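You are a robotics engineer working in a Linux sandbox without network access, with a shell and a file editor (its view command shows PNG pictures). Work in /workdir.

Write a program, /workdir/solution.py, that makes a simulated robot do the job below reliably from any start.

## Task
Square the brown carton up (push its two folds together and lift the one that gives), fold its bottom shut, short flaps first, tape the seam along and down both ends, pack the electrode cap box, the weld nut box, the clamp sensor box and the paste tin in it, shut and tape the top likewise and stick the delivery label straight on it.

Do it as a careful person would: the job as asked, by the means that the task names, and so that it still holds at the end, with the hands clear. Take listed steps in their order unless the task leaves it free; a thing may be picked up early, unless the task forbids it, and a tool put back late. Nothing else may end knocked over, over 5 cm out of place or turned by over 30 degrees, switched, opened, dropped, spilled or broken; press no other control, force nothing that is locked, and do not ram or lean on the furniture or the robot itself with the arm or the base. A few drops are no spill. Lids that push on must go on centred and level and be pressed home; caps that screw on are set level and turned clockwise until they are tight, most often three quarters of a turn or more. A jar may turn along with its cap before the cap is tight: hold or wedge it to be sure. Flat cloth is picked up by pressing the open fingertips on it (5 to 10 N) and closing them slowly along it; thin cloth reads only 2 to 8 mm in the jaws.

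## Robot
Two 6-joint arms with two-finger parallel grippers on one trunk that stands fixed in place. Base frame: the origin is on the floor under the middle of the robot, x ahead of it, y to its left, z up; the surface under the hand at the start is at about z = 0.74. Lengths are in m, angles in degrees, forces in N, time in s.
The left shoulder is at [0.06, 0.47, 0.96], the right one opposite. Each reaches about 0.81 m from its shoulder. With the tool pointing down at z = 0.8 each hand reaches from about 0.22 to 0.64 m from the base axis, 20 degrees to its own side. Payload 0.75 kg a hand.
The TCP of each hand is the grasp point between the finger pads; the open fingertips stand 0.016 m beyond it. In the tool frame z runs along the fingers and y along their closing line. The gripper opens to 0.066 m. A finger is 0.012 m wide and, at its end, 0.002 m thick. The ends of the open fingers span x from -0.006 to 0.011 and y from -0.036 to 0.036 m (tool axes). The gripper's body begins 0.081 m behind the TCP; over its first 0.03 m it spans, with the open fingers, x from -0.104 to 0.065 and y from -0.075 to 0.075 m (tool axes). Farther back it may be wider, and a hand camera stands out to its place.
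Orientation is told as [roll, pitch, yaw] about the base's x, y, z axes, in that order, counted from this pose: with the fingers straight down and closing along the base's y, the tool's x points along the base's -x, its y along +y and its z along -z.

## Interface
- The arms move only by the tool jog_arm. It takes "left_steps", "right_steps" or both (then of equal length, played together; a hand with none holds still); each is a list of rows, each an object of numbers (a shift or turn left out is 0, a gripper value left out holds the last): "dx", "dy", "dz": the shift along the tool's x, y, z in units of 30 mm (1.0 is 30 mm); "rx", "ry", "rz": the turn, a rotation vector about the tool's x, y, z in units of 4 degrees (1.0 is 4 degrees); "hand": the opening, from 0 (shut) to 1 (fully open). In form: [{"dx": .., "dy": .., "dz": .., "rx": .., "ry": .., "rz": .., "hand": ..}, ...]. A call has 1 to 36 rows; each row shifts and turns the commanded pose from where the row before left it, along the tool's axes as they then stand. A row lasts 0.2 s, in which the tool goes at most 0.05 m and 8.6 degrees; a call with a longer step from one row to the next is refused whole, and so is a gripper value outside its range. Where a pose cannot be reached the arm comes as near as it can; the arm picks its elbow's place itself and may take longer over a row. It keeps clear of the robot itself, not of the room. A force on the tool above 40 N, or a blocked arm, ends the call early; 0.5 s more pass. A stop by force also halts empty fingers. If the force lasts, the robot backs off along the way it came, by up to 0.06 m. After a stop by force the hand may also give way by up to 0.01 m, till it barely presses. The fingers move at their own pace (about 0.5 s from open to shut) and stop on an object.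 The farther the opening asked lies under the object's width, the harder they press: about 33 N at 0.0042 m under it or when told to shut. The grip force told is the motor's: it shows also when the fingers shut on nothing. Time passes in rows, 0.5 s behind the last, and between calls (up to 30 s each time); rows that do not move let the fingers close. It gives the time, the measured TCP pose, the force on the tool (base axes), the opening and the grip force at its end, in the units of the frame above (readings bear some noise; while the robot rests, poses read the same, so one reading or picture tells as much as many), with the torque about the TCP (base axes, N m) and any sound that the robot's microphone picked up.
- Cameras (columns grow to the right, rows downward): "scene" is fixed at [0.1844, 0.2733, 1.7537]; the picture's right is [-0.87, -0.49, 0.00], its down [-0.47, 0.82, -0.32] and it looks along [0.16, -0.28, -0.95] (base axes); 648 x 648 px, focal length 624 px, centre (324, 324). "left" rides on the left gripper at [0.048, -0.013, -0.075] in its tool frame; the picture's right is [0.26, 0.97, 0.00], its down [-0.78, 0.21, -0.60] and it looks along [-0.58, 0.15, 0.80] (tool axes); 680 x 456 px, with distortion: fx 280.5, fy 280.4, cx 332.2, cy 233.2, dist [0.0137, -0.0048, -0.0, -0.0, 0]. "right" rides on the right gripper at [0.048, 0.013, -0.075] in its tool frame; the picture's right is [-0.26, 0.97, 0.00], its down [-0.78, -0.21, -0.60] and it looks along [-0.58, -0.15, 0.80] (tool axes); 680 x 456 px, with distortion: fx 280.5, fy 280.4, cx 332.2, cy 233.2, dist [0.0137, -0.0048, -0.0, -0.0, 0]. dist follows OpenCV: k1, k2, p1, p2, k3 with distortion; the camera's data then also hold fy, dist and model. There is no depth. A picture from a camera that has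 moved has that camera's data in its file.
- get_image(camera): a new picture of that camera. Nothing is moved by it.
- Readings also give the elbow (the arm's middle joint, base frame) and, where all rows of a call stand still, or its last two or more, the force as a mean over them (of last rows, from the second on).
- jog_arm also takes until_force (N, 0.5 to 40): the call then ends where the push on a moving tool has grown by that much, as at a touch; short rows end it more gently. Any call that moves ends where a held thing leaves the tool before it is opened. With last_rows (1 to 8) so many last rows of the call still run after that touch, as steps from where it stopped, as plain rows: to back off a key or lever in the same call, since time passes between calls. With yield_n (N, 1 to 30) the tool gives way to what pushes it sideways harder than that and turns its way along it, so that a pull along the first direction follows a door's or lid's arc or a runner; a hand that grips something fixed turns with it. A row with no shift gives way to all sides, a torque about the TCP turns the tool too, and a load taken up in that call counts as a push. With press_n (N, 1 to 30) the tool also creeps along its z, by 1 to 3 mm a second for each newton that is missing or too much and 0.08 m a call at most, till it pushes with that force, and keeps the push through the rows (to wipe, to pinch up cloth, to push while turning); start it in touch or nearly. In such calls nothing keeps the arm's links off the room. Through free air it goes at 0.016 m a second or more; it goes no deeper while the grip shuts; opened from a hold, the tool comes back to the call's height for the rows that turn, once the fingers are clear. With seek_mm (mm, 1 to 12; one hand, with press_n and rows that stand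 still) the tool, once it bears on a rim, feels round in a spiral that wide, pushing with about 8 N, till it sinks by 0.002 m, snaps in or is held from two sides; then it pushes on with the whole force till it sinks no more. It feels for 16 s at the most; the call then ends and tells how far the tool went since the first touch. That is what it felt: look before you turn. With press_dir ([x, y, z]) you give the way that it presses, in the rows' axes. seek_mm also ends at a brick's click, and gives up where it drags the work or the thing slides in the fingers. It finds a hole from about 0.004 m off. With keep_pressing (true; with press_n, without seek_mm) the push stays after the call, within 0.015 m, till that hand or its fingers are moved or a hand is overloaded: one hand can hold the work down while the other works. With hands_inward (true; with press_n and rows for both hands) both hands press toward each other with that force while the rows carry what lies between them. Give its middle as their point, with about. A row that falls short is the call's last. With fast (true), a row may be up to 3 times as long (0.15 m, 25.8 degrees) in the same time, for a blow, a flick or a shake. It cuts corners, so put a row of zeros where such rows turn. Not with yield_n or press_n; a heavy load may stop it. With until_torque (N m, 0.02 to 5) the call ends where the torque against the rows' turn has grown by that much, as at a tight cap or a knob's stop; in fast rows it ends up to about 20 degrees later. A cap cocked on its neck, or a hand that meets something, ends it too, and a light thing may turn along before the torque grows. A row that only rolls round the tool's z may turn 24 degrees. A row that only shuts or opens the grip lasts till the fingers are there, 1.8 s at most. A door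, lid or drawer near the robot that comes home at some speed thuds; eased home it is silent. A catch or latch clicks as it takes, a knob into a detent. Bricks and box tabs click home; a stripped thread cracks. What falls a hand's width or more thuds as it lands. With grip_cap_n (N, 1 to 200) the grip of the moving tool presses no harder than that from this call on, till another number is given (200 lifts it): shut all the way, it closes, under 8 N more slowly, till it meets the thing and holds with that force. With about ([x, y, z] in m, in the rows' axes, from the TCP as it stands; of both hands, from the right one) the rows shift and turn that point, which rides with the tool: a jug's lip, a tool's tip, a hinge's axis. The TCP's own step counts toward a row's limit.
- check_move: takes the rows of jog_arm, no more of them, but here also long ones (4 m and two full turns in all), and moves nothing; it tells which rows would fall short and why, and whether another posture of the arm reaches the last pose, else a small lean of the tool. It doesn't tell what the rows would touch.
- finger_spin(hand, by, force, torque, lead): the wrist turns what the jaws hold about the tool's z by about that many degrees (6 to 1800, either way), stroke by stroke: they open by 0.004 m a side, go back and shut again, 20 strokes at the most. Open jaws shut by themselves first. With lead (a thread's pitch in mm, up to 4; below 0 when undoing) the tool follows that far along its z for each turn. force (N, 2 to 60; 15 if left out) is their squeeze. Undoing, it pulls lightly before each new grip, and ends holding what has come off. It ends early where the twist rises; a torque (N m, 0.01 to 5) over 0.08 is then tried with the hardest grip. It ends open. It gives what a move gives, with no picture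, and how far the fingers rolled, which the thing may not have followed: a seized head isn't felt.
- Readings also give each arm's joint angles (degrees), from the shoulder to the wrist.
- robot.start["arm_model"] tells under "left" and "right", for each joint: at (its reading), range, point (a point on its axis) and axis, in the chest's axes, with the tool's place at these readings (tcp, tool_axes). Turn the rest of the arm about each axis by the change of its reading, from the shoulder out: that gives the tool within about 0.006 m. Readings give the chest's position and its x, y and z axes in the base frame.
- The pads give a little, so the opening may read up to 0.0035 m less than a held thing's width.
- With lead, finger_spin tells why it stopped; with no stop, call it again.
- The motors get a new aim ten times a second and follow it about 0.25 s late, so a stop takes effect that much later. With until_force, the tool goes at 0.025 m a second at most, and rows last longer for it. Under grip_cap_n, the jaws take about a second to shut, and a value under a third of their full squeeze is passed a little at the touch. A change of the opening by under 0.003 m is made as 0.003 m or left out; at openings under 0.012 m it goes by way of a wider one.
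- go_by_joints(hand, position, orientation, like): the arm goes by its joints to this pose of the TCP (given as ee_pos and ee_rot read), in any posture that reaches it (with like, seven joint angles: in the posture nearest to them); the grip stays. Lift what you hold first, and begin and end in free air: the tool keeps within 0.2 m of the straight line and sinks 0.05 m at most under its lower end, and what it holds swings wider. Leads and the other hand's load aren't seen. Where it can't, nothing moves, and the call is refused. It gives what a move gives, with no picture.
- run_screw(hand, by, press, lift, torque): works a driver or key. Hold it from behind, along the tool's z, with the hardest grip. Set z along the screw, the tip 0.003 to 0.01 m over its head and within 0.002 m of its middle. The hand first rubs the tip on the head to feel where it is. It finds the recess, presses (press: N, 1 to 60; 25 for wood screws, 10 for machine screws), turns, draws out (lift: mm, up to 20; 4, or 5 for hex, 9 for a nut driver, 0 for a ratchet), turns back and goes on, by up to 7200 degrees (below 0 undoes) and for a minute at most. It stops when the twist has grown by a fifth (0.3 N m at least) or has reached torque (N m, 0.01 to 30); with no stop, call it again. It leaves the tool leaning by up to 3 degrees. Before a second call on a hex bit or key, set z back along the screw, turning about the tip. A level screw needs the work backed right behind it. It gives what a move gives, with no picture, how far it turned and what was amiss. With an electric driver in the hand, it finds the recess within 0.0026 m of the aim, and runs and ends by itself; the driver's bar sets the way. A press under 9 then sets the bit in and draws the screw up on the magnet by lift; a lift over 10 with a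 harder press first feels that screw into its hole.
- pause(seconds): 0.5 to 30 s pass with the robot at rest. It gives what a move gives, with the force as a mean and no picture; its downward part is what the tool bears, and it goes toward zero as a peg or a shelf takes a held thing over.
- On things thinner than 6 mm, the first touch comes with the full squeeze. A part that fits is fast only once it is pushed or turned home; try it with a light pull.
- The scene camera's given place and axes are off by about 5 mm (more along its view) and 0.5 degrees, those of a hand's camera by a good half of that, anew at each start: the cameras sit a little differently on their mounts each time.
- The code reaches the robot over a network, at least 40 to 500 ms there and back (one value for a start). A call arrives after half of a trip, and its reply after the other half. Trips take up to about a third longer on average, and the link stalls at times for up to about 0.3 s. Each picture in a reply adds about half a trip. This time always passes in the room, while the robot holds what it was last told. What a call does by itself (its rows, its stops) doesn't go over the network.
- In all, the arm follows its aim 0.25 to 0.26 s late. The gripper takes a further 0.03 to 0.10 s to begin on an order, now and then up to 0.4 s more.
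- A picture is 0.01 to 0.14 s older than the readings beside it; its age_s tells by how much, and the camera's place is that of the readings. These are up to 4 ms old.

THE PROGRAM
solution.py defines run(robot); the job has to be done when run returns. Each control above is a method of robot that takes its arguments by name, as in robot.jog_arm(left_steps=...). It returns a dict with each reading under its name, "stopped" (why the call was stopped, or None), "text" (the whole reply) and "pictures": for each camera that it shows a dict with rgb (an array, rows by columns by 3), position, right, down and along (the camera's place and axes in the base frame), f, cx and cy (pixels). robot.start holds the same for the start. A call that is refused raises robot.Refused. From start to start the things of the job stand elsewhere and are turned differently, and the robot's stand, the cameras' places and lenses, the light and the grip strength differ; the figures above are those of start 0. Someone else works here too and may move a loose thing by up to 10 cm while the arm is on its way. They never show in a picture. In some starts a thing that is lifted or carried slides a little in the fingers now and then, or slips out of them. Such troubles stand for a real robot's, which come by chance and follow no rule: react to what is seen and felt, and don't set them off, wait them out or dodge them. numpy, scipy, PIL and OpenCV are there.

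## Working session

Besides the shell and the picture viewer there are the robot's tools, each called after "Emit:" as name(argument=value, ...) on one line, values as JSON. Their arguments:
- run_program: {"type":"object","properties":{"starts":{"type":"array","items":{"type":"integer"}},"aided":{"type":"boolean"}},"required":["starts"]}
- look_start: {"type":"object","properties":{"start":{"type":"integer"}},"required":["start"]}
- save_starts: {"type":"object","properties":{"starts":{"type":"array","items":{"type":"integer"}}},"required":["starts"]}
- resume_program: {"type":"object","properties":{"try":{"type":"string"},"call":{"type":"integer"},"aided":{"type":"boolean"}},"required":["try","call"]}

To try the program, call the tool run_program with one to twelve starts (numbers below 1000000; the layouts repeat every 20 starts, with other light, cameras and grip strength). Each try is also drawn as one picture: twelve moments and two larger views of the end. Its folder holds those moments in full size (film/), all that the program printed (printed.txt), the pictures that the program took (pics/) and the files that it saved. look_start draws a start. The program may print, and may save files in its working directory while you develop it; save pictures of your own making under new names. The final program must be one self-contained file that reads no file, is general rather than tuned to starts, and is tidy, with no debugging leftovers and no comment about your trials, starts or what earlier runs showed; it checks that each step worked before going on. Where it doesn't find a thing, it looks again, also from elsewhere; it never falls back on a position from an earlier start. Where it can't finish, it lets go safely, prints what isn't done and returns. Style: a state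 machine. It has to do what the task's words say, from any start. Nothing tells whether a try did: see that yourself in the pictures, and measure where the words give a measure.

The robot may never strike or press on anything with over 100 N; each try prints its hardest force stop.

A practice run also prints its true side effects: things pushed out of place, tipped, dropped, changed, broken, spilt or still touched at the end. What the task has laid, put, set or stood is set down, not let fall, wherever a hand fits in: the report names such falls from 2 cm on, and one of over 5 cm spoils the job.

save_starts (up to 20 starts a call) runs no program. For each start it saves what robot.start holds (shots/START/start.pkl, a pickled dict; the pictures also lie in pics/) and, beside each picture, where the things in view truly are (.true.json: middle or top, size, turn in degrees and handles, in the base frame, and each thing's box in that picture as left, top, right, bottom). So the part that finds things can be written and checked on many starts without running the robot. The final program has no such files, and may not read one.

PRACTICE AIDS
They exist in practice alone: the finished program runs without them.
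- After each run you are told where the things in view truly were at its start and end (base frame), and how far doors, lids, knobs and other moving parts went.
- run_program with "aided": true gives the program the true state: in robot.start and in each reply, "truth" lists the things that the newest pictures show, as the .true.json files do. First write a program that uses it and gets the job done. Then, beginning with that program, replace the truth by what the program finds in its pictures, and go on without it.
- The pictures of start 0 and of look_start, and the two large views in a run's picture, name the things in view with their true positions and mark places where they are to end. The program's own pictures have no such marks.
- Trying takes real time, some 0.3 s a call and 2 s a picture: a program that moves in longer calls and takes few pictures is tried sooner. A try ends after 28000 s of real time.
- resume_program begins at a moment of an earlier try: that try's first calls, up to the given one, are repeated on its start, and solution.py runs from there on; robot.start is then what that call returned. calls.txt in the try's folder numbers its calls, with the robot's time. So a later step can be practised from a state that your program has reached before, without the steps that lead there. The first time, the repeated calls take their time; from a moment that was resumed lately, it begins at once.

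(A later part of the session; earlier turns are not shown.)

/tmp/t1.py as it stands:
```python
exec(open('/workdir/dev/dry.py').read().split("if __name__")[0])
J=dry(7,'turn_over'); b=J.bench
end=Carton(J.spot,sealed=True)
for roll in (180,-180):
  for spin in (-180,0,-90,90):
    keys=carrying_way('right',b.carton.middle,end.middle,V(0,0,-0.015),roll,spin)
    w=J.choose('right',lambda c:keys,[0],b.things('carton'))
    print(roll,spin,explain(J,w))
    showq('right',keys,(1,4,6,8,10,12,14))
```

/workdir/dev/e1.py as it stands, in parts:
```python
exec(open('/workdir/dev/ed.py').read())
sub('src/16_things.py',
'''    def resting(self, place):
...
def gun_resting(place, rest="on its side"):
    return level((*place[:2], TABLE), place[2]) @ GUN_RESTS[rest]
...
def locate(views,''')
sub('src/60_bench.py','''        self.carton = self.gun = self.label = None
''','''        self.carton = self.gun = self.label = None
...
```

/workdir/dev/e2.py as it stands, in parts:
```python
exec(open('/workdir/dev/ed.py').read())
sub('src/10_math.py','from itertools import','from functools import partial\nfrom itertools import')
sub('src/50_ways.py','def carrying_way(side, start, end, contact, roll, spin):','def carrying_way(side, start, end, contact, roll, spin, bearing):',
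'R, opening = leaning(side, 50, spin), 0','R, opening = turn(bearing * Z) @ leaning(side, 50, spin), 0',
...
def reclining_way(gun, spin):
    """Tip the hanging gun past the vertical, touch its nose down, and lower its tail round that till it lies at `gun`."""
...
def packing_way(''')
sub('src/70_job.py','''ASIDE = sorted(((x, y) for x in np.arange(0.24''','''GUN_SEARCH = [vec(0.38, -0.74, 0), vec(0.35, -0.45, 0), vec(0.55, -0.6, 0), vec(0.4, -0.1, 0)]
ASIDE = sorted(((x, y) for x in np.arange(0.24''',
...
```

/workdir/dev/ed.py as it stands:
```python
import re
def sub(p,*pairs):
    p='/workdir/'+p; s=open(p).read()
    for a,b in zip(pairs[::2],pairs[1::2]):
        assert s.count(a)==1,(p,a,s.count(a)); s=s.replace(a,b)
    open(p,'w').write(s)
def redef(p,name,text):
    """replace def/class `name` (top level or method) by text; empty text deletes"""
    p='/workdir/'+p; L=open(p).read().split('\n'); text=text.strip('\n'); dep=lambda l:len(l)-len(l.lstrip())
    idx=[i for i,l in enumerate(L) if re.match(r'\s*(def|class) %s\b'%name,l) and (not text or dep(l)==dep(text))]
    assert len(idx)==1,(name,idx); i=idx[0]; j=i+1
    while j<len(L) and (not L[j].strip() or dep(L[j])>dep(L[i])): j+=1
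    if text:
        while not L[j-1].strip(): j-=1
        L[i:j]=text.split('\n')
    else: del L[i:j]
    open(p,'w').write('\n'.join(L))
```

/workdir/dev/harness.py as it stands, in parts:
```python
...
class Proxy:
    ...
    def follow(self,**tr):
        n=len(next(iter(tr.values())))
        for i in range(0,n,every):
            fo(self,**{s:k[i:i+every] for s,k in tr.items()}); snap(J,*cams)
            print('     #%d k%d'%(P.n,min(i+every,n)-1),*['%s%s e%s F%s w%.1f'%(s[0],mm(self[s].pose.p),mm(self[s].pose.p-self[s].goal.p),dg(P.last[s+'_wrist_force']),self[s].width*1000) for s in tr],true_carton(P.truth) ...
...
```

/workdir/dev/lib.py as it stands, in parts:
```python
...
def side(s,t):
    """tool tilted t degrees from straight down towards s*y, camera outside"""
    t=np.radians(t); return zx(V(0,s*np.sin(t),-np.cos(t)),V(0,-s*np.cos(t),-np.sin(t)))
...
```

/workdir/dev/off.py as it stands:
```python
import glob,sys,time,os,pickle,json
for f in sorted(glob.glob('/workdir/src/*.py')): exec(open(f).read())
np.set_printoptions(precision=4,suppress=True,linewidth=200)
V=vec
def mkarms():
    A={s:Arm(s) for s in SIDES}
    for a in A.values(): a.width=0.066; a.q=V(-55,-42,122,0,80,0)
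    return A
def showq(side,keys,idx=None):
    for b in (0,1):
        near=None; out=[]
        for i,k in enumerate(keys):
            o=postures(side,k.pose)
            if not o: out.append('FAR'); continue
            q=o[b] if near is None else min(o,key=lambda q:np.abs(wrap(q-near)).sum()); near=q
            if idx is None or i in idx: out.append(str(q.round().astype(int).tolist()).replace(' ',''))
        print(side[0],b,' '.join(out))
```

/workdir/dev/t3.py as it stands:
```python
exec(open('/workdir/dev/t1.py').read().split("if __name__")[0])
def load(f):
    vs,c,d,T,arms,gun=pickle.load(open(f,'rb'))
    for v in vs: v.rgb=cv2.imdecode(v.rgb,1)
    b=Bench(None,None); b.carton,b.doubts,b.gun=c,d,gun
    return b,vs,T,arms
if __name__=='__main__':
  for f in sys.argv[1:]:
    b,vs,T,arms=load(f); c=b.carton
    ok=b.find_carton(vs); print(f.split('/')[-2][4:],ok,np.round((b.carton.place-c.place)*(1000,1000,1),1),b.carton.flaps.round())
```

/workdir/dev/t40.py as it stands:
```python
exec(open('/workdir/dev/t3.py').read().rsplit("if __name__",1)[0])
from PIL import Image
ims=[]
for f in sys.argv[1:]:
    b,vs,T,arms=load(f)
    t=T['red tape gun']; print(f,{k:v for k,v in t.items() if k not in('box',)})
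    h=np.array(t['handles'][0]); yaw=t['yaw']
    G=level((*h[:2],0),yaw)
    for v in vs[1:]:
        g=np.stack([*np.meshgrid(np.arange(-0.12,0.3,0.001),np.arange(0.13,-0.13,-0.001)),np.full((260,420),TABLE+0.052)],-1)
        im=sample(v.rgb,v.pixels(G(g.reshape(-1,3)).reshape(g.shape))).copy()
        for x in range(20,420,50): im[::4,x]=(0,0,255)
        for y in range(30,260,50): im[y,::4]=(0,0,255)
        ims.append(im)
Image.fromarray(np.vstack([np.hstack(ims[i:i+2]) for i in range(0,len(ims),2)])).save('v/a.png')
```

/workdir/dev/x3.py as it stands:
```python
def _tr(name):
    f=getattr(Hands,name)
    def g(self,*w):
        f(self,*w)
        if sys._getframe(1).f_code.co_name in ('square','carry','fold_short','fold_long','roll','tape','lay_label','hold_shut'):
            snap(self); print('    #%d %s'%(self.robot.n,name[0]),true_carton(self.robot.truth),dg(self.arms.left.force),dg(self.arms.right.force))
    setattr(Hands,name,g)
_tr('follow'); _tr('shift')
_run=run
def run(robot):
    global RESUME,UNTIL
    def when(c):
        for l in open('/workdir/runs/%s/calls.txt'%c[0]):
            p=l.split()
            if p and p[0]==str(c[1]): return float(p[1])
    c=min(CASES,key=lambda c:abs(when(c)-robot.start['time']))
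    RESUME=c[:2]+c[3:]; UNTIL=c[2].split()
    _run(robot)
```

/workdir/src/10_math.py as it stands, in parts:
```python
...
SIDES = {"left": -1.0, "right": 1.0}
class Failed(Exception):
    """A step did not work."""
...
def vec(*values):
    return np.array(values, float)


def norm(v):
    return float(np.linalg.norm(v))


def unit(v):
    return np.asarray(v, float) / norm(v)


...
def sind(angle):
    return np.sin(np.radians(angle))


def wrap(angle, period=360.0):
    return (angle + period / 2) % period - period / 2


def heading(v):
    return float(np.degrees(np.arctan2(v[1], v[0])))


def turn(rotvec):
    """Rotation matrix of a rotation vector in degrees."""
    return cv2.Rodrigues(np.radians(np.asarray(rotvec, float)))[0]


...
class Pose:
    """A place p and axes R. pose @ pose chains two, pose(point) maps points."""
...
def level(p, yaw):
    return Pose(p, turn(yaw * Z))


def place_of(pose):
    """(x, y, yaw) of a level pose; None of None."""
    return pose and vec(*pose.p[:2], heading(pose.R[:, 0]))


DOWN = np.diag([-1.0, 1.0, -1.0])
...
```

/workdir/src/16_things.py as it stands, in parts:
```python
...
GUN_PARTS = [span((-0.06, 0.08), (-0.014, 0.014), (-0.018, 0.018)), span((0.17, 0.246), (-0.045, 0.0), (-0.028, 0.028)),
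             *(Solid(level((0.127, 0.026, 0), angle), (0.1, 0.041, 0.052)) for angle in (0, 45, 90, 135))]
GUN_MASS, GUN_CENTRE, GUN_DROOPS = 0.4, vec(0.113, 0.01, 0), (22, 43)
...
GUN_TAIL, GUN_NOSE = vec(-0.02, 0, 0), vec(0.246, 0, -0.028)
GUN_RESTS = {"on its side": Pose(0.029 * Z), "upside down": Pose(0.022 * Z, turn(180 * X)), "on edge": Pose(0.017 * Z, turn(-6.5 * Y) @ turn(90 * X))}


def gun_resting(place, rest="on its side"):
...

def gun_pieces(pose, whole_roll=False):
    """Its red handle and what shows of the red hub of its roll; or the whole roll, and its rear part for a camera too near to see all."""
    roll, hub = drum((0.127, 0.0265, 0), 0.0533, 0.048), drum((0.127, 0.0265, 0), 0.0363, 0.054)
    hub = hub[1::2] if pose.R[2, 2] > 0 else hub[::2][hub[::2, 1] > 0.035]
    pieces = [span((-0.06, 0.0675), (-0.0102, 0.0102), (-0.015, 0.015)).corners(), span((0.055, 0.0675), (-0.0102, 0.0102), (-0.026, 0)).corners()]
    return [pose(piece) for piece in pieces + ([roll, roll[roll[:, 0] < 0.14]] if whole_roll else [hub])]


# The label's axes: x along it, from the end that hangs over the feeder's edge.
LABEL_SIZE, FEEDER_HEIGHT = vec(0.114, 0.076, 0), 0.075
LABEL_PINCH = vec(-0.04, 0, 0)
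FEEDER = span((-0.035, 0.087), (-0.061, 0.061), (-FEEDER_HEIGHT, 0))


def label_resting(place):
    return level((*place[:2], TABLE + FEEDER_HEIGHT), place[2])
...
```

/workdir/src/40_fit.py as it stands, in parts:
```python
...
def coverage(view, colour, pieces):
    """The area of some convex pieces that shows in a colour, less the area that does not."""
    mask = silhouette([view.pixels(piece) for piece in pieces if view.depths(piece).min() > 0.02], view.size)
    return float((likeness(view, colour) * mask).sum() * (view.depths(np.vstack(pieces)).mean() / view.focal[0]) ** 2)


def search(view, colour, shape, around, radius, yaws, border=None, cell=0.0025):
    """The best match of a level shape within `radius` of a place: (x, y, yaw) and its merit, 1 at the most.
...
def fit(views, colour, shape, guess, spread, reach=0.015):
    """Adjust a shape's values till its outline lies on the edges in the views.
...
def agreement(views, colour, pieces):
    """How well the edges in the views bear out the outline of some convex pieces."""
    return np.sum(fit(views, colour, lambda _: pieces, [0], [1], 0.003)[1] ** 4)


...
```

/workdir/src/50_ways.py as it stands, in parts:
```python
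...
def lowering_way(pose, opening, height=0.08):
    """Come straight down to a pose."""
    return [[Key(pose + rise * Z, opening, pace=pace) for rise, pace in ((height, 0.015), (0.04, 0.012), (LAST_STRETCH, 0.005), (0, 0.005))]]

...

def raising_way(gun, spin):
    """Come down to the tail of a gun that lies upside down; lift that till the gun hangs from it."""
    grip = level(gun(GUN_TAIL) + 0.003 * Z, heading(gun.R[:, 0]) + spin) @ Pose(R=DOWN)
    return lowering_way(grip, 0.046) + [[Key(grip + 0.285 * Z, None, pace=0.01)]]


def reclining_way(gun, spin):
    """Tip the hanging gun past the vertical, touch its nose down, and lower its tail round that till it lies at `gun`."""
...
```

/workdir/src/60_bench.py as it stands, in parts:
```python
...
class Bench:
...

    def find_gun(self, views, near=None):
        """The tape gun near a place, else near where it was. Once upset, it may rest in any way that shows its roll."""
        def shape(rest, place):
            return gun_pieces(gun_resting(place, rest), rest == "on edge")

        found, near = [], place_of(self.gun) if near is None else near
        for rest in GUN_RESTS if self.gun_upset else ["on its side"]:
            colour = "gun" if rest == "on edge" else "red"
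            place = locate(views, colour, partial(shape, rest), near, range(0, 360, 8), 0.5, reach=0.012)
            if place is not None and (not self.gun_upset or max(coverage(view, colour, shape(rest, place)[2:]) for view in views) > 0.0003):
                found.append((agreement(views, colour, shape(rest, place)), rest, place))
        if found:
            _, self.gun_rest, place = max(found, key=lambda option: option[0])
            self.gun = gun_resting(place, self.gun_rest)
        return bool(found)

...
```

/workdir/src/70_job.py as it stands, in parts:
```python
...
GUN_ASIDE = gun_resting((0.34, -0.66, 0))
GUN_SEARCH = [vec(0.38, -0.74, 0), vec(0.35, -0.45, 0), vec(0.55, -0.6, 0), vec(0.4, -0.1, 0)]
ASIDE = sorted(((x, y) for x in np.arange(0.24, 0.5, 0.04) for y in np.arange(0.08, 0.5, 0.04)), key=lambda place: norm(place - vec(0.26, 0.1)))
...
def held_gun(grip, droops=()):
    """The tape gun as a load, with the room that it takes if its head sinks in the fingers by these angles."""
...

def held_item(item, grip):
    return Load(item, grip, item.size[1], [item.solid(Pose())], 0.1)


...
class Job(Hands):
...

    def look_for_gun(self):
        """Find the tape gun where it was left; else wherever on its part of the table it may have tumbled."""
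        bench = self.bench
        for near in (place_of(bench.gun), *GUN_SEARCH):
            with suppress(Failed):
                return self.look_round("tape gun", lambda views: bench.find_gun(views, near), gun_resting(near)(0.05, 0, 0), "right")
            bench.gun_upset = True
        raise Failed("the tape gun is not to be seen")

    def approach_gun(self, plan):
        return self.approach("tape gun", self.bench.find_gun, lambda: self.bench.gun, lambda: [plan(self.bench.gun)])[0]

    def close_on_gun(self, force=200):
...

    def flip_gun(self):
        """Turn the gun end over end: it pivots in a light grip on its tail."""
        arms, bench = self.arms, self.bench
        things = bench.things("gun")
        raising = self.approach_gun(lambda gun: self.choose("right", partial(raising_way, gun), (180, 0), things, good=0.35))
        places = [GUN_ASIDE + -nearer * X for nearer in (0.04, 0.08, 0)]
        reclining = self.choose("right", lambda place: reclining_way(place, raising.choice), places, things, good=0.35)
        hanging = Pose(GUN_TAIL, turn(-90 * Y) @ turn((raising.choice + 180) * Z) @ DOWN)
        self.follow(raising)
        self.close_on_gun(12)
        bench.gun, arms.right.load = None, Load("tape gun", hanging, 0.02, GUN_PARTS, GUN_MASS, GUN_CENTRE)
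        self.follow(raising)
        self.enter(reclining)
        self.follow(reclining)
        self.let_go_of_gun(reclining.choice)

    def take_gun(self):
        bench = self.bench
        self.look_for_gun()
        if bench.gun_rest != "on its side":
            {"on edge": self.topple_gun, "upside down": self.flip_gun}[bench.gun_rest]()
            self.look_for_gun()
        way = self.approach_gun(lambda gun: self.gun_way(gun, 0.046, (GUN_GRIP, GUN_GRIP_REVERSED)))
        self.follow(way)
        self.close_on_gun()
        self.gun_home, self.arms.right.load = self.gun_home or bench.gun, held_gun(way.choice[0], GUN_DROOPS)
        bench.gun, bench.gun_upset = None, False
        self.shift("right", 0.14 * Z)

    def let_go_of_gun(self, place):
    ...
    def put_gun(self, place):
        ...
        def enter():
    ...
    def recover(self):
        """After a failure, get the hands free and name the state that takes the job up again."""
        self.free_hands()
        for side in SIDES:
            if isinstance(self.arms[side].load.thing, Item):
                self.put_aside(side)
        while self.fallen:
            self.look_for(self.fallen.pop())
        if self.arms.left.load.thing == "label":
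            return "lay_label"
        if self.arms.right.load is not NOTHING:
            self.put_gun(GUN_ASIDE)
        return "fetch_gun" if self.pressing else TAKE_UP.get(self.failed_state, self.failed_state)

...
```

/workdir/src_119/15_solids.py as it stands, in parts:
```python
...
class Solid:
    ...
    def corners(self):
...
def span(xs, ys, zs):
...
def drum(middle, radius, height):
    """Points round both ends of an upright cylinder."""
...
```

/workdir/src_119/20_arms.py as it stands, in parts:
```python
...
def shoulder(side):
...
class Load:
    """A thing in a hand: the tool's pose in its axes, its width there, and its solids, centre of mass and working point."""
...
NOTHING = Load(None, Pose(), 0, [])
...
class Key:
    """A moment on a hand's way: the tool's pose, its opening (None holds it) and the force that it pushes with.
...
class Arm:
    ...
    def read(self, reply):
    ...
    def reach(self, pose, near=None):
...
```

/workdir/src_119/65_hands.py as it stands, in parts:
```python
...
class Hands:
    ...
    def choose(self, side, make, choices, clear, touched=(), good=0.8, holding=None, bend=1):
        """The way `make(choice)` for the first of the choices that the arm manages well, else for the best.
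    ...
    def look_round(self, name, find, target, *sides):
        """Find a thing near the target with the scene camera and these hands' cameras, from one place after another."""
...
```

```bash
cd /workdir; for d in $(ls -d runs/12*); do echo "== $d"; cut -c1-170 $d/log.txt | head -70; done
```

```text
== runs/120_start32
#183 t0 cpu0 pic0 == fetch_gun
   #188 t421 gun NO (448,-452,108.9) on its side [[[0.403, -0.776, 0.761]], 149.0, 176]
   #191 t424 gun NO (448,-452,108.9) on its side [[[0.403, -0.776, 0.761]], 149.0, 176]
   #194 t429 gun NO (448,-452,108.9) on its side [[[0.403, -0.776, 0.761]], 149.0, 176]
   #197 t435 gun NO (448,-452,108.9) on its side [[[0.403, -0.776, 0.761]], 149.0, 176]
   #200 t440 gun ok (401,-774,146.6) upside down [[[0.403, -0.776, 0.761]], 149.0, 176]
   #200 enter r 1.0 180
   #203 t446 gun NO (401,-774,146.6) upside down [[[0.403, -0.776, 0.761]], 149.0, 176]
   #206 t451 gun NO (401,-774,146.6) upside down [[[0.403, -0.776, 0.761]], 149.0, 176]
   #209 t456 gun NO (401,-774,146.6) upside down [[[0.403, -0.776, 0.761]], 149.0, 176]
   #212 t460 gun NO (401,-774,146.6) upside down [[[0.403, -0.776, 0.761]], 149.0, 176]
   FAILED #212 the tape gun is not to be seen ['fetch_gun', 'take_gun', 'flip_gun', 'approach_gun', 'approach', 'look_round']
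fetch_gun: the tape gun is not to be seen
#212 t460 cpu11 pic18 == recover
#213 t463 cpu11 pic18 == fetch_gun
   #216 t465 gun NO (401,-774,146.6) upside down [[[0.403, -0.776, 0.761]], 149.0, 176]
   #219 t474 gun NO (401,-774,146.6) upside down [[[0.403, -0.776, 0.761]], 149.0, 176]
   #222 t479 gun NO (401,-774,146.6) upside down [[[0.403, -0.776, 0.761]], 149.0, 176]
   #225 t484 gun NO (401,-774,146.6) upside down [[[0.403, -0.776, 0.761]], 149.0, 176]
   #228 t490 gun ok (402,-773,146.6) upside down [[[0.403, -0.776, 0.761]], 149.0, 176]
   #228 enter r 1.0 180
   #231 t496 gun NO (402,-773,146.6) upside down [[[0.403, -0.776, 0.761]], 149.0, 176]
   #234 t501 gun NO (402,-773,146.6) upside down [[[0.403, -0.776, 0.761]], 149.0, 176]
   #237 t506 gun NO (402,-773,146.6) upside down [[[0.403, -0.776, 0.761]], 149.0, 176]
   #240 t510 gun NO (402,-773,146.6) upside down [[[0.403, -0.776, 0.761]], 149.0, 176]
   FAILED #240 the tape gun is not to be seen ['fetch_gun', 'take_gun', 'flip_gun', 'approach_gun', 'approach', 'look_round']
fetch_gun: the tape gun is not to be seen
#240 t510 cpu28 pic36 == recover
#241 t513 cpu28 pic36 == fetch_gun
   #244 t515 gun NO (402,-773,146.6) upside down [[[0.403, -0.776, 0.761]], 149.0, 176]
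   #247 t525 gun NO (402,-773,146.6) upside down [[[0.403, -0.776, 0.761]], 149.0, 176]
   #250 t530 gun NO (402,-773,146.6) upside down [[[0.403, -0.776, 0.761]], 149.0, 176]
   #253 t534 gun NO (402,-773,146.6) upside down [[[0.403, -0.776, 0.761]], 149.0, 176]
   #256 t540 gun ok (402,-773,146.7) upside down [[[0.403, -0.776, 0.761]], 149.0, 176]
   #256 enter r 1.0 180
   #259 t547 gun NO (402,-773,146.7) upside down [[[0.403, -0.776, 0.761]], 149.0, 176]
   #262 t552 gun NO (402,-773,146.7) upside down [[[0.403, -0.776, 0.761]], 149.0, 176]
   #265 t556 gun NO (402,-773,146.7) upside down [[[0.403, -0.776, 0.761]], 149.0, 176]
   #268 t560 gun NO (402,-773,146.7) upside down [[[0.403, -0.776, 0.761]], 149.0, 176]
   FAILED #268 the tape gun is not to be seen ['fetch_gun', 'take_gun', 'flip_gun', 'approach_gun', 'approach', 'look_round']
fetch_gun: the tape gun is not to be seen
#268 t560 cpu45 pic54 == recover
#269 t563 cpu45 pic54 == fetch_gun
   #272 t565 gun NO (402,-773,146.7) upside down [[[0.403, -0.776, 0.761]], 149.0, 176]
   #275 t575 gun NO (402,-773,146.7) upside down [[[0.403, -0.776, 0.761]], 149.0, 176]
   #278 t580 gun NO (402,-773,146.7) upside down [[[0.403, -0.776, 0.761]], 149.0, 176]
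   #281 t585 gun NO (402,-773,146.7) upside down [[[0.403, -0.776, 0.761]], 149.0, 176]
   #284 t591 gun ok (401,-773,146.7) upside down [[[0.403, -0.776, 0.761]], 149.0, 176]
   #284 enter r 1.0 180
   #287 t598 gun NO (401,-773,146.7) upside down [[[0.403, -0.776, 0.761]], 149.0, 176]
   #290 t603 gun NO (401,-773,146.7) upside down [[[0.403, -0.776, 0.761]], 149.0, 176]
   #293 t608 gun ok (401,-774,145.8) upside down [[[0.403, -0.776, 0.761]], 149.0, 176]
   #293 enter r 1.0 180
   #296 t614 gun NO (401,-774,145.8) upside down [[[0.403, -0.776, 0.761]], 149.0, 176]
   #299 enter r -0.1 P[260,-660,769][180,0,180]
   FAILED #299 the right hand cannot get at its work ['fetch_gun', 'take_gun', 'flip_gun', 'enter', 'enter']
fetch_gun: the right hand cannot get at its work
#299 t627 cpu63 pic72 == recover
   #302 enter r 1.0 (P[50,0,5][0,0,0],0)
   STOP #305 t636 stopped in row 6 (right hand): the force on the tool passed its limit at 49 N (the readings are from after the stop); the commanded pose is now the meas
   FAILED #305 stopped in row 6 (right hand): the force on the tool passed its limit at 49 N (the readings are from after the stop); the commanded pose is now the measure
recover: stopped in row 6 (right hand): the force on the tool passed its limit at 49 N (the readings are from after the stop); the commanded pose is now the measured one
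#305 t636 cpu63 pic72 == recover
   #308 enter r 1.0 (P[50,0,5][0,0,0],0)
   STOP #311 t646 stopped in row 6 (right hand): the force on the tool passed its limit at 41 N (the readings are from after the stop); the commanded pose is now the meas
   FAILED #311 stopped in row 6 (right hand): the force on the tool passed its limit at 41 N (the readings are from after the stop); the commanded pose is now the measure
recover: stopped in row 6 (right hand): the force on the tool passed its limit at 41 N (the readings are from after the stop); the commanded pose is now the measured one
#311 t646 cpu63 pic72 == recover
   #314 enter r 1.0 (P[50,0,5][0,0,0],0)
   STOP #317 t654 stopped in row 6 (right hand): the force on the tool passed its limit at 53 N (the readings are from after the stop); the commanded pose is now the meas
== runs/121_start24
#146 t0 cpu0 pic0 == fold_short
   #153 t355 carton ok (372,-193,16.9) sp87 [-1,1,1,-1] | (363,-192,16.4) z876 sp85.8
   #153 enter l 1.0 10 r 1.0 0
   #158 t364 carton ok (372,-194,17.2) sp85 [0,2,1,-1] | (363,-192,16.4) z876 sp85.8
    #161 f (424,-205,60.7) z876 sp66.7 [1,-1,4] [1,1,4]
    #163 f (425,-200,59.0) z876 sp67.1 [-1,-1,3] [-9,3,-1]
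   #166 t381 carton ok (432,-205,59.5) sp70 [5,4,-3,-1] | (425,-200,59.0) z876 sp67.1
   FAILED #166 the short flaps have sprung up ['fold_short']
fold_short: the short flaps have sprung up
#166 t381 cpu1 pic10 == recover
#167 t383 cpu1 pic10 == fold_short
   #172 t388 carton ok (431,-205,59.6) sp69 [5,4,-4,-1] | (425,-200,59.0) z876 sp67.1
   #172 enter l 0.9 15 r -inf None
   FAILED #172 the right hand cannot get at its work ['fold_short', 'approach_carton', 'approach', 'enter', 'enter']
fold_short: the right hand cannot get at its work
#172 t388 cpu2 pic13 == recover
#172 t388 cpu2 pic13 == fold_short
   #177 t392 carton ok (432,-204,59.7) sp68 [4,3,-3,0] | (425,-200,59.0) z876 sp67.1
   #177 enter l 0.9 15 r -inf None
   FAILED #177 the right hand cannot get at its work ['fold_short', 'approach_carton', 'approach', 'enter', 'enter']
fold_short: the right hand cannot get at its work
#177 t392 cpu2 pic16 == recover
#177 t392 cpu2 pic16 == fold_short
   #182 t396 carton ok (431,-205,59.6) sp68 [4,4,-3,-1] | (425,-200,59.0) z876 sp67.1
   #182 enter l 0.9 15 r -inf None
   FAILED #182 the right hand cannot get at its work ['fold_short', 'approach_carton', 'approach', 'enter', 'enter']
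fold_short: the right hand cannot get at its work
#182 t396 cpu3 pic19 == recover
#182 t396 cpu3 pic19 == fold_short
   #187 t399 carton ok (432,-204,59.7) sp68 [4,4,-3,0] | (425,-200,59.0) z876 sp67.1
   #187 enter l 0.9 15 r -inf None
   FAILED #187 the right hand cannot get at its work ['fold_short', 'approach_carton', 'approach', 'enter', 'enter']
fold_short: the right hand cannot get at its work
#187 t399 cpu3 pic22 == recover
#187 t399 cpu3 pic22 == fold_short
   #192 t403 carton ok (431,-205,59.6) sp68 [4,4,-3,-1] | (425,-200,59.0) z876 sp67.1
   #192 enter l 0.9 15 r -inf None
   FAILED #192 the right hand cannot get at its work ['fold_short', 'approach_carton', 'approach', 'enter', 'enter']
fold_short: the right hand cannot get at its work
#192 t403 cpu4 pic25 == give_up
#192 t403 cpu4 pic25 == recover
#192 t403 cpu4 pic25 == tidy
   #195 t407 gun ok (335,-657,0.1) on its side [[[0.327, -0.662, 0.769]], 1.0, 0]
   #198 t410 gun ok (335,-657,0.2) on its side [[[0.327, -0.662, 0.769]], 1.0, 0]
   #198 enter r 1.0 (P[50,0,5][0,0,180],0)
   #202 t419 gun NO (335,-657,0.2) on its side [[[0.327, -0.662, 0.769]], 1.0, 0]
   #205 t424 gun ok (338,-658,-0.0) on its side [[[0.327, -0.662, 0.769]], 1.0, 0]
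   #205 enter r 1.0 (P[50,0,5][0,0,180],0)
   #208 t427 gun ok (335,-662,1.2) on its side [[[0.327, -0.662, 0.769]], 1.0, 0]
   #211 enter r 0.8 (P[50,0,5][0,0,180],0)
   #218 t451 gun ok (349,-551,10.8) on its side [[[0.336, -0.548, 0.769]], 10.0, 0]
#218 t451 cpu6 pic37 == free_hands
#218 t451 cpu7 pic37 == withdraw
not done: shut and tape the bottom, pack the electrode cap box, pack the weld nut box, pack the clamp sensor box, pack the paste tin, shut and tape the top, stick the lab
end #220 t463 cpu7
```

```bash
cd /workdir; python dev/t40.py runs/120_start32/gun_{197,200,203,206,209,212}.pkl 2>&1 | head -1 | cut -c1-300; cat > dev/t42.py <<'E'
exec(open('/workdir/dev/t3.py').read().rsplit("if __name__",1)[0])
for f in sys.argv[1:]:
    b,vs,T,arms=load(f); tp=vec(0.402,-0.774,147)
    shape=lambda p: gun_pieces(gun_resting(p,'upside down'))
    p,sh=fit(vs,'red',shape,tp,(0.01,0.01,8),0.012)
    g,m=search(vs[1],'red',shape,tp,0.22,range(0,360,8))
    print(f[-11:],p,sh,'cov',[round(coverage(v,'red',shape(p)[2:])*1e4,1) for v in vs],g,round(m,2))
E
python dev/t42.py runs/120_start32/gun_{197,200,203,206,209,212,216,219,222,225,228,293}.pkl
```

```text
runs/120_start32/gun_197.pkl {'name': 'red tape gun', 'centre': [0.331, -0.714, 0.767], 'size': [0.307, 0.125, 0.058], 'yaw': 149.0, 'tilt': 176, 'foot_top_z': [0.727, 0.808], 'handles': [[0.403, -0.776, 0.761]]}
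gun_197.pkl [  0.4008  -0.7752 144.2715] [0.  0.5] cov [-5.3, -8.1] [  0.3995  -0.779  152.    ] 0.54
gun_200.pkl [  0.4014  -0.7739 146.6127] [0.   0.69] cov [-3.9, 4.1] [  0.3995  -0.7765 144.    ] 0.54
gun_203.pkl [  0.3982  -0.7724 149.7712] [0. 1.] cov [-2.4, 0.0] [  0.3895  -0.7665 328.    ] 0.37
gun_206.pkl [  0.3993  -0.7741 144.4122] [0.     0.5556] cov [-5.8, -7.6] [  0.3895  -0.7715 328.    ] 0.57
gun_209.pkl [  0.401   -0.7733 145.9107] [0.     0.6404] cov [-4.9, 3.0] [  0.402   -0.7765 144.    ] 0.54
gun_212.pkl [  0.4002  -0.7736 142.3134] [0.   0.55] cov [-7.9, -1.7] [  0.397  -0.774 144.   ] 0.61
gun_216.pkl [  0.4001  -0.7716 147.5885] [0.     0.4679] cov [-4.6, -6.3] [  0.397  -0.774 144.   ] 0.58
gun_219.pkl [  0.4013  -0.7749 145.2695] [0.     0.5222] cov [-4.8, 0.0] [  0.397  -0.774 144.   ] 0.52
gun_222.pkl [  0.399   -0.7742 144.9752] [0.     0.6512] cov [-5.0, -1.4] [  0.397  -0.774 144.   ] 0.66
gun_225.pkl [  0.4008  -0.7752 144.1828] [0.     0.5051] cov [-5.3, -7.4] [  0.3995  -0.7765 144.    ] 0.54
gun_228.pkl [  0.4016  -0.7735 146.6563] [0.     0.6571] cov [-4.2, 4.0] [  0.3995  -0.7765 144.    ] 0.54
gun_293.pkl [  0.4012  -0.7739 145.8209] [0.     0.6196] cov [-4.7, 3.2] [  0.402   -0.7765 144.    ] 0.55
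```

View /workdir/v/a.png

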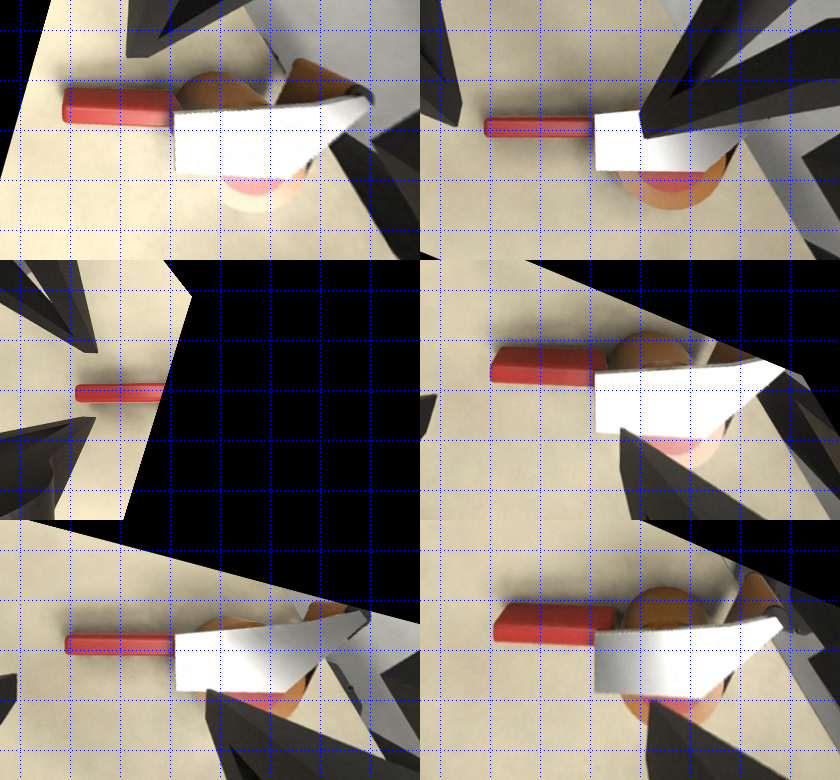

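```bash
cd /workdir; cat > dev/e3.py <<'E'
exec(open('/workdir/dev/ed.py').read())
redef('src/16_things.py','gun_pieces','''def gun_pieces(pose, whole_roll=False):
    """Its red handle and the red hub of its roll; or the whole roll, and its rear part for a camera that is too near to see all."""
    roll, hub = drum((0.127, 0.0265, 0), 0.0533, 0.048), drum((0.127, 0.0265, 0.027), 0.0363, 0)[::2]
    pieces = [span((-0.06, 0.0675), (-0.0102, 0.0102), (-0.015, 0.015)).corners(), span((0.055, 0.0675), (-0.0102, 0.0102), (-0.026, 0)).corners()]
    return [pose(piece) for piece in pieces + ([roll, roll[roll[:, 0] < 0.14]] if whole_roll else [hub])]


def resting_gun_pieces(rest, place):
    """What shows of it, the handle first and the roll last; upside down, its side plate hides most of the roll."""
    pose = gun_resting(place, rest)
    if rest == "upside down":
        rim = drum((0.127, 0.0265, -0.024), 0.0533, 0)[::2]
        return [pose(span((-0.06, 0.06), (-0.0102, 0.0102), (-0.015, 0.015)).corners()), pose(rim[rim[:, 1] > 0.04])]
    return gun_pieces(pose, rest == "on edge")[:3]
''')
redef('src/60_bench.py','find_gun','''    def locate_gun(self, views, rest, near):
        return locate(views, GUN_COLOURS[rest], partial(resting_gun_pieces, rest), near, range(0, 360, 8), 0.5, reach=0.012)

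    def find_gun(self, views):
        place = self.locate_gun(views, self.gun_rest, place_of(self.gun))
        if place is not None:
            self.gun = gun_resting(place, self.gun_rest)
        return place is not None

    def find_tumbled_gun(self, near, views):
        """The tape gun near a place, resting in whichever way accounts best for its red handle and its roll."""
        found = []
        for rest, colour in GUN_COLOURS.items():
            place = self.locate_gun(views, rest, near)
            if place is not None:
                handle, *_, roll = pieces = resting_gun_pieces(rest, place)
                if all(max(coverage(view, hue, [part]) for view in views) > 0.0008 for hue, part in (("red", handle), (colour, roll))):
                    found.append((agreement(views, colour, pieces), rest, place))
        if found:
            _, self.gun_rest, place = max(found, key=lambda option: option[0])
            self.gun, self.gun_upset = gun_resting(place, self.gun_rest), False
        return bool(found)
''')
sub('src/16_things.py','''turn(90 * X))}
''','''turn(90 * X))}
GUN_COLOURS = {"on its side": "red", "upside down": "gun", "on edge": "gun"}
''')
E
python dev/e3.py; cat > dev/t41.py <<'E'
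exec(open('/workdir/dev/t3.py').read().rsplit("if __name__",1)[0])
for f in sys.argv[1:]:
    b,vs,T,arms=load(f); t=T['red tape gun']
    h=np.array(t['handles'][0]); near=vec(h[0]+0.06,h[1]+0.08,50); t0=time.time(); tp=vec(*h[:2],t['yaw'])
    err=lambda: np.round((lambda d:(d[0]*1000,d[1]*1000,wrap(d[2],360)))(place_of(b.gun)-tp))
    ok=b.find_tumbled_gun(near,vs); r=ok and (b.gun_rest,err())
    b.gun_rest={0:'on its side',176:'upside down',90:'on edge'}.get(t['tilt'],'on its side'); b.gun=gun_resting(tp+(0.003,0.002,2),b.gun_rest)
    print(f[5:],t.get('tilt'),'->',r,'| again',b.find_gun(vs) and err(),'%.1fs'%(time.time()-t0))
E
python dev/t41.py runs/120_start32/gun_{197,200,203,206,209,212,216,219,222,225,228,293}.pkl runs/112_start2/gun_{480,178,181}.pkl runs/119_start32/gun_{191,165,169}.pkl runs/102_start9/gun_{514,517,520,215,218}.pkl runs/119_start25/gun_{190,193,227,37,494}.pkl
```

```text
120_start32/gun_197.pkl 176 -> ('upside down', array([-1.,  1., -5.])) | again [-1.  1. -5.] 3.5s
120_start32/gun_200.pkl 176 -> ('upside down', array([-7.,  6.,  0.])) | again [-7.  6.  0.] 3.3s
120_start32/gun_203.pkl 176 -> False | again [-4.  3.  1.] 1.9s
120_start32/gun_206.pkl 176 -> False | again [ 3. -1. -5.] 3.6s
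120_start32/gun_209.pkl 176 -> ('upside down', array([ 0.,  2., -1.])) | again [ 1.  2. -1.] 3.0s
120_start32/gun_212.pkl 176 -> ('upside down', array([-8.,  7., -4.])) | again [-8.  7. -4.] 3.4s
120_start32/gun_216.pkl 176 -> False | again False 3.4s
120_start32/gun_219.pkl 176 -> ('upside down', array([-1.,  2., -1.])) | again [-1.  2. -1.] 3.0s
120_start32/gun_222.pkl 176 -> ('upside down', array([-2.,  3., -3.])) | again [-2.  3. -3.] 3.3s
120_start32/gun_225.pkl 176 -> ('upside down', array([-1.,  1., -5.])) | again [-1.  1. -5.] 3.2s
120_start32/gun_228.pkl 176 -> ('upside down', array([ 0.,  2., -0.])) | again [ 0.  2. -0.] 3.0s
120_start32/gun_293.pkl 176 -> ('upside down', array([ 0.,  2., -1.])) | again [ 0.  2. -1.] 2.8s
112_start2/gun_480.pkl 176 -> False | again [ 6.  4. -0.] 1.4s
112_start2/gun_178.pkl 0 -> ('on its side', array([9., 1., 1.])) | again [9. 1. 1.] 2.6s
112_start2/gun_181.pkl 0 -> ('on its side', array([8., 3., 0.])) | again [8. 3. 0.] 1.7s
119_start32/gun_191.pkl 176 -> False | again False 2.2s
119_start32/gun_165.pkl 0 -> ('on its side', array([ 2.,  2., -0.])) | again [ 2.  1. -0.] 2.6s
119_start32/gun_169.pkl 0 -> ('on its side', array([1., 0., 1.])) | again [1. 0. 1.] 1.6s
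102_start9/gun_514.pkl 90 -> False | again [ 1.  5. -0.] 2.8s
102_start9/gun_517.pkl 90 -> ('on edge', array([-3.,  3.,  0.])) | again [-3.  3.  0.] 2.4s
102_start9/gun_520.pkl 90 -> ('on edge', array([2., 4., 0.])) | again [2. 4. 0.] 2.8s
102_start9/gun_215.pkl 0 -> ('on its side', array([-2.,  4., -1.])) | again [-2.  4. -1.] 2.7s
102_start9/gun_218.pkl 0 -> ('on its side', array([-1.,  1.,  1.])) | again [-1.  1.  1.] 1.9s
119_start25/gun_190.pkl 0 -> ('on its side', array([-5., -0., -2.])) | again [-5. -0. -2.] 2.6s
119_start25/gun_193.pkl 0 -> ('on its side', array([-5., -3., -0.])) | again [-5. -3. -0.] 1.8s
119_start25/gun_227.pkl 0 -> ('on its side', array([-5., -0., -0.])) | again [-5. -0. -0.] 1.7s
119_start25/gun_37.pkl 0 -> ('on its side', array([-4.,  2., -1.])) | again [-3.  2. -1.] 2.5s
119_start25/gun_494.pkl 0 -> ('on its side', array([-3.,  2., -1.])) | again [-3.  2. -1.] 2.7s
```

```bash
cd /workdir; sed -n 219,245p src/20_arms.py; sed -n 92,96p src/20_arms.py; cat > dev/t43.py <<'E'
exec(open('/workdir/dev/t1.py').read().split("if __name__")[0])
J,n,st=pickle.load(open('runs/120_start32/state_269.pkl','rb'))
for s in SIDES: J.arms[s].load=NOTHING
things=J.bench.things('gun')
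for spin in (180,0):
  for yaw in (0,-25,25,-50):
    print(spin,yaw,[[round(J.choose('right',lambda p:reclining_way(p,spin),[gun_resting((x,y,yaw))],things).merit,1) for x in (0.22,0.26,0.3,0.34)] for y in (-0.6,-0.66,-0.72)])
print(J.bench.edges, J.bench.fixtures[-1].corners().round(2))
for spin in (180,0):
  for yaw in range(0,360,45):
    print(spin,yaw,[round(J.choose('right',partial(raising_way,gun_resting((x,y,yaw),'upside down')),[spin],things).merit,1) for x in (0.25,0.4,0.55) for y in (-0.48,-0.62,-0.78)])
E
python dev/t43.py | sed 's/np.float64(\([-0-9.inf]*\))/\1/g'
```

```text
            if path[-1] is None or np.abs(path[-1] - path[-2]).max() > 100:
                return None
        return path[1:]

    def rehearse(self, keys, clear, touched, bend, bar):
        """How well the arm would get through the keys (1 at best, below 0 if not at all), and its joint path.

        It is to keep off the crowd `clear`; only its fingers may touch the crowd `touched`.
        Ways that do no better than `bar` are not followed up.
        """
        best = (-np.inf, None)
        if not all(postures(self.side, key.pose + -self.shift) for key in keys):
            return best
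        keys = filled_in(keys)
        for first in postures(self.side, keys[0].pose + -self.shift):
            path = self.line(first, keys)
            if path:
                straightest = min(map(least_bend, [first] + path, path))
                merit, width = min(1, (straightest - 2) / 12, *map(comfort, path)) - 0.1 * (first[4] * bend < 0), self.width
                for q, key in zip(path, keys):
                    width = width if key.opening is None else key.opening
                    if merit > max(bar, best[0]):
                        merit = min(merit, self.clearance(q, clear, width) / 0.02, self.clearance(q, touched, None) / 0.015)
                best = max(best, (merit, path), key=lambda found: found[0])
        return best


def comfort(q):
    """At least 1 where the joints are well inside their ranges and the arm is not stretched out."""
    return min((q - JOINT_RANGE[:, 0]).min(), (JOINT_RANGE[:, 1] - q).min(), q[2] - 42, abs(q[4]) - 2) / 12


180 0 [[0.3, 0.3, -inf, -inf], [0.3, -0.1, -inf, -inf], [0.3, -inf, -inf, -inf]]
180 -25 [[0.3, -0.2, -inf, -inf], [-0.1, -inf, -inf, -inf], [-inf, -inf, -inf, -inf]]
180 25 [[0.3, 0.3, 0.9, -inf], [0.3, 0.3, 0.7, -inf], [0.5, 1.0, 0.1, -inf]]
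180 -50 [[0.3, 0.0, -inf, -inf], [-0.9, -inf, -inf, -inf], [-inf, -inf, -inf, -inf]]
0 0 [[0.4, 0.3, -inf, -inf], [0.5, -0.1, -inf, -inf], [0.4, -inf, -inf, -inf]]
0 -25 [[-inf, -inf, -inf, -inf], [-inf, -inf, -inf, -inf], [-inf, -inf, -inf, -inf]]
0 25 [[0.5, 0.5, 0.5, -inf], [0.5, 0.5, 0.5, -inf], [0.5, 1.0, 0.1, -inf]]
0 -50 [[-inf, -inf, -inf, -inf], [-inf, -inf, -inf, -inf], [-inf, -inf, -inf, -inf]]
(array([ 0.2  , -1.015]), array([0.695, 0.41 ])) [[ 0.58 -0.5   0.74]
 [ 0.73 -0.52  1.01]
 [ 0.64 -0.07  0.74]
 [ 0.79 -0.09  1.01]
 [ 0.75 -0.52  0.64]
 [ 0.9  -0.55  0.91]
 [ 0.81 -0.09  0.64]
 [ 0.96 -0.12  0.91]]
180 0 [-inf, 0.2, 1.0, -inf, 1.0, 1.0, -inf, 0.5, -inf]
180 45 [0.2, 0.2, 1.0, 1.0, 1.0, 1.0, 1.0, 0.2, -inf]
180 90 [0.2, 0.2, 1.0, 1.0, 1.0, 1.0, 0.4, -0.7, -inf]
180 135 [1.0, 1.0, 1.0, 1.0, 1.0, 1.0, 0.0, -inf, -inf]
180 180 [1.0, 1.0, 1.0, 1.0, 1.0, 1.0, -1.4, -inf, -inf]
180 225 [1.0, 1.0, 1.0, 1.0, 1.0, 1.0, -0.1, -1.0, -inf]
180 270 [0.2, 0.2, 1.0, 1.0, 1.0, 1.0, 0.5, -0.0, -inf]
180 315 [0.2, -inf, 0.2, 1.0, 0.9, -inf, 1.0, 0.5, -inf]
0 0 [0.0, 0.0, 1.0, 1.0, 1.0, 1.0, 0.1, 0.6, -inf]
0 45 [0.0, 0.0, 1.0, 1.0, 1.0, 1.0, 1.0, 0.2, -inf]
0 90 [0.2, 0.2, 1.0, 1.0, 1.0, 1.0, 0.4, -0.7, -inf]
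0 135 [0.2, -inf, 0.1, 1.0, 0.7, -inf, -0.1, -inf, -inf]
0 180 [-inf, 0.2, 1.0, -inf, 0.9, 1.0, -inf, -inf, -inf]
0 225 [0.2, 0.2, 1.0, 1.0, 1.0, 1.0, -0.1, -1.0, -inf]
0 270 [0.2, 0.2, 1.0, 1.0, 1.0, 1.0, 0.6, -0.0, -inf]
0 315 [0.0, 0.0, 1.0, 1.0, 1.0, 1.0, 1.0, 0.5, -inf]
```

```bash
cd /workdir; cat > dev/e4.py <<'E'
exec(open('/workdir/dev/ed.py').read())
redef('src/50_ways.py','raising_way','''def raising_way(gun, spin):
    """Come down to the tail of a gun that lies upside down; lift that till the gun hangs from it, well within reach."""
    grip = level(gun(GUN_TAIL) + 0.003 * Z, heading(gun.R[:, 0]) + spin) @ Pose(R=DOWN)
    out = (grip.p - shoulder("right")) * (1, 1, 0)
    inward = max(norm(out) - 0.42, 0) * -unit(out)
    return lowering_way(grip, 0.046) + [[Key(grip + shift, None, pace=0.01) for shift in (0.1 * Z, 0.285 * Z + inward)]]
''')
redef('src/50_ways.py','reclining_way','''def reclining_way(gun, grip):
    """Tip the hanging gun past the vertical, touch its nose down, and lower its tail round that till it lies at `gun`."""
    def key(tilt, rise, pitch):
        tail = GUN_NOSE + turn(tilt * Y) @ (GUN_TAIL - GUN_NOSE) + rise * Z
        return Key(gun @ Pose(tail, turn((90 - pitch) * Y) @ grip.R), None, pace=0.01)

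    return [[key(90, 0.04, 0), key(84, 0.025, 25)] + [key(tilt, 0.005 * sind(tilt), 0.3 * tilt) for tilt in np.linspace(80, 0, 9)]]
''')
redef('src/70_job.py','look_for_gun','''    def look_for_gun(self):
        """Find the tape gun where it was left; else wherever on its part of the table it may have tumbled."""
        bench = self.bench
        if not bench.gun_upset:
            with suppress(Failed):
                return self.look_round("tape gun", bench.find_gun, bench.gun(0.05, 0, 0), "right")
        for near in (place_of(bench.gun), *GUN_SEARCH):
            with suppress(Failed):
                return self.look_round("tape gun", partial(bench.find_tumbled_gun, near), gun_resting(near)(0.05, 0, 0), "right")
        raise Failed("the tape gun is not to be seen")
''')
redef('src/70_job.py','flip_gun','''    def flip_gun(self):
        """Turn the gun end over end: it pivots in a light grip on its tail."""
        bench = self.bench
        way = self.approach_gun(lambda gun: self.choose("right", partial(raising_way, gun), (180, 0), bench.things("gun"), good=0.35))
        self.follow(way)
        self.close_on_gun(PIVOTING_GRIP)
        bench.gun, self.arms.right.load = None, hanging_gun(way.choice)
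        self.follow(way)
        self.recline_gun()

    def recline_gun(self):
        """Lay the gun, which hangs by its tail, on its side."""
        grip = self.arms.right.load.grip
        way = self.choose("right", lambda place: reclining_way(place, grip), RECLINING_PLACES, self.bench.things(), good=0.4, holding=NOTHING)
        self.enter(way)
        self.arms.grip("right", 0, PIVOTING_GRIP)
        self.follow(way)
        self.let_go_of_gun(way.choice)
''')
sub('src/70_job.py','''GUN_SEARCH =''','''RECLINING_PLACES = [gun_resting(place) for place in ((0.26, -0.72, 25), (0.26, -0.66, 25), (0.23, -0.72, 25), (0.3, -0.6, 25))]
PIVOTING_GRIP = 12
GUN_SEARCH =''',
'''def held_item(''','''def hanging_gun(spin):
    grip = Pose(GUN_TAIL, turn(-90 * Y) @ turn((spin + 180) * Z) @ DOWN)
    return Load("tape gun", grip, 0.02, GUN_PARTS, GUN_MASS, GUN_CENTRE)


def held_item(''',
'''[bench.gun_rest]()
''','''[bench.gun_rest]()
            bench.gun_upset = True
''',
'''        self.gun_home, self.arms.right.load = self.gun_home or bench.gun, held_gun(way.choice[0], GUN_DROOPS)
        bench.gun, bench.gun_upset = None, False
''','''        self.gun_home, bench.gun, self.arms.right.load = self.gun_home or bench.gun, None, held_gun(way.choice[0], GUN_DROOPS)
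''',
'''        if self.arms.right.load is not NOTHING:
            self.put_gun(GUN_ASIDE)
''','''        if np.array_equal(self.arms.right.load.grip.p, GUN_TAIL):
            self.recline_gun()
        if self.arms.right.load is not NOTHING:
            self.put_gun(GUN_ASIDE)
''')
E
python dev/e4.py; grep -n "^def tipped" -B1 src/50_ways.py; sed -n '/#293/,/#302/p' runs/120_start32/log.txt | cut -c1-150; grep -n "STOP\|end" runs/120_start32/log.txt | tail -3 | cut -c1-100; dev/b.sh None "" 1 "CASES=[('119_start32',183,'return_gun recover'),('119_start24',146,'fetch_gun recover')]; TRACE={'fold_short':(2,('scene','left','right'))}" x3.py
```

```text
233-
234:def tipped(label, pitch, shift=0 * Z):
   #293 t608 gun ok (401,-774,145.8) upside down [[[0.403, -0.776, 0.761]], 149.0, 176]
   #293 enter r 1.0 180
   #296 t614 gun NO (401,-774,145.8) upside down [[[0.403, -0.776, 0.761]], 149.0, 176]
   #299 enter r -0.1 P[260,-660,769][180,0,180]
   FAILED #299 the right hand cannot get at its work ['fetch_gun', 'take_gun', 'flip_gun', 'enter', 'enter']
fetch_gun: the right hand cannot get at its work
#299 t627 cpu63 pic72 == recover
   #302 enter r 1.0 (P[50,0,5][0,0,0],0)
85:   STOP #335 t681 stopped in row 6 (right hand): the force on the tool passed its limit at 48 N (
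91:   STOP #341 t690 stopped in row 6 (right hand): the force on the tool passed its limit at 50 N (
124:end #341 t690 cpu63
```

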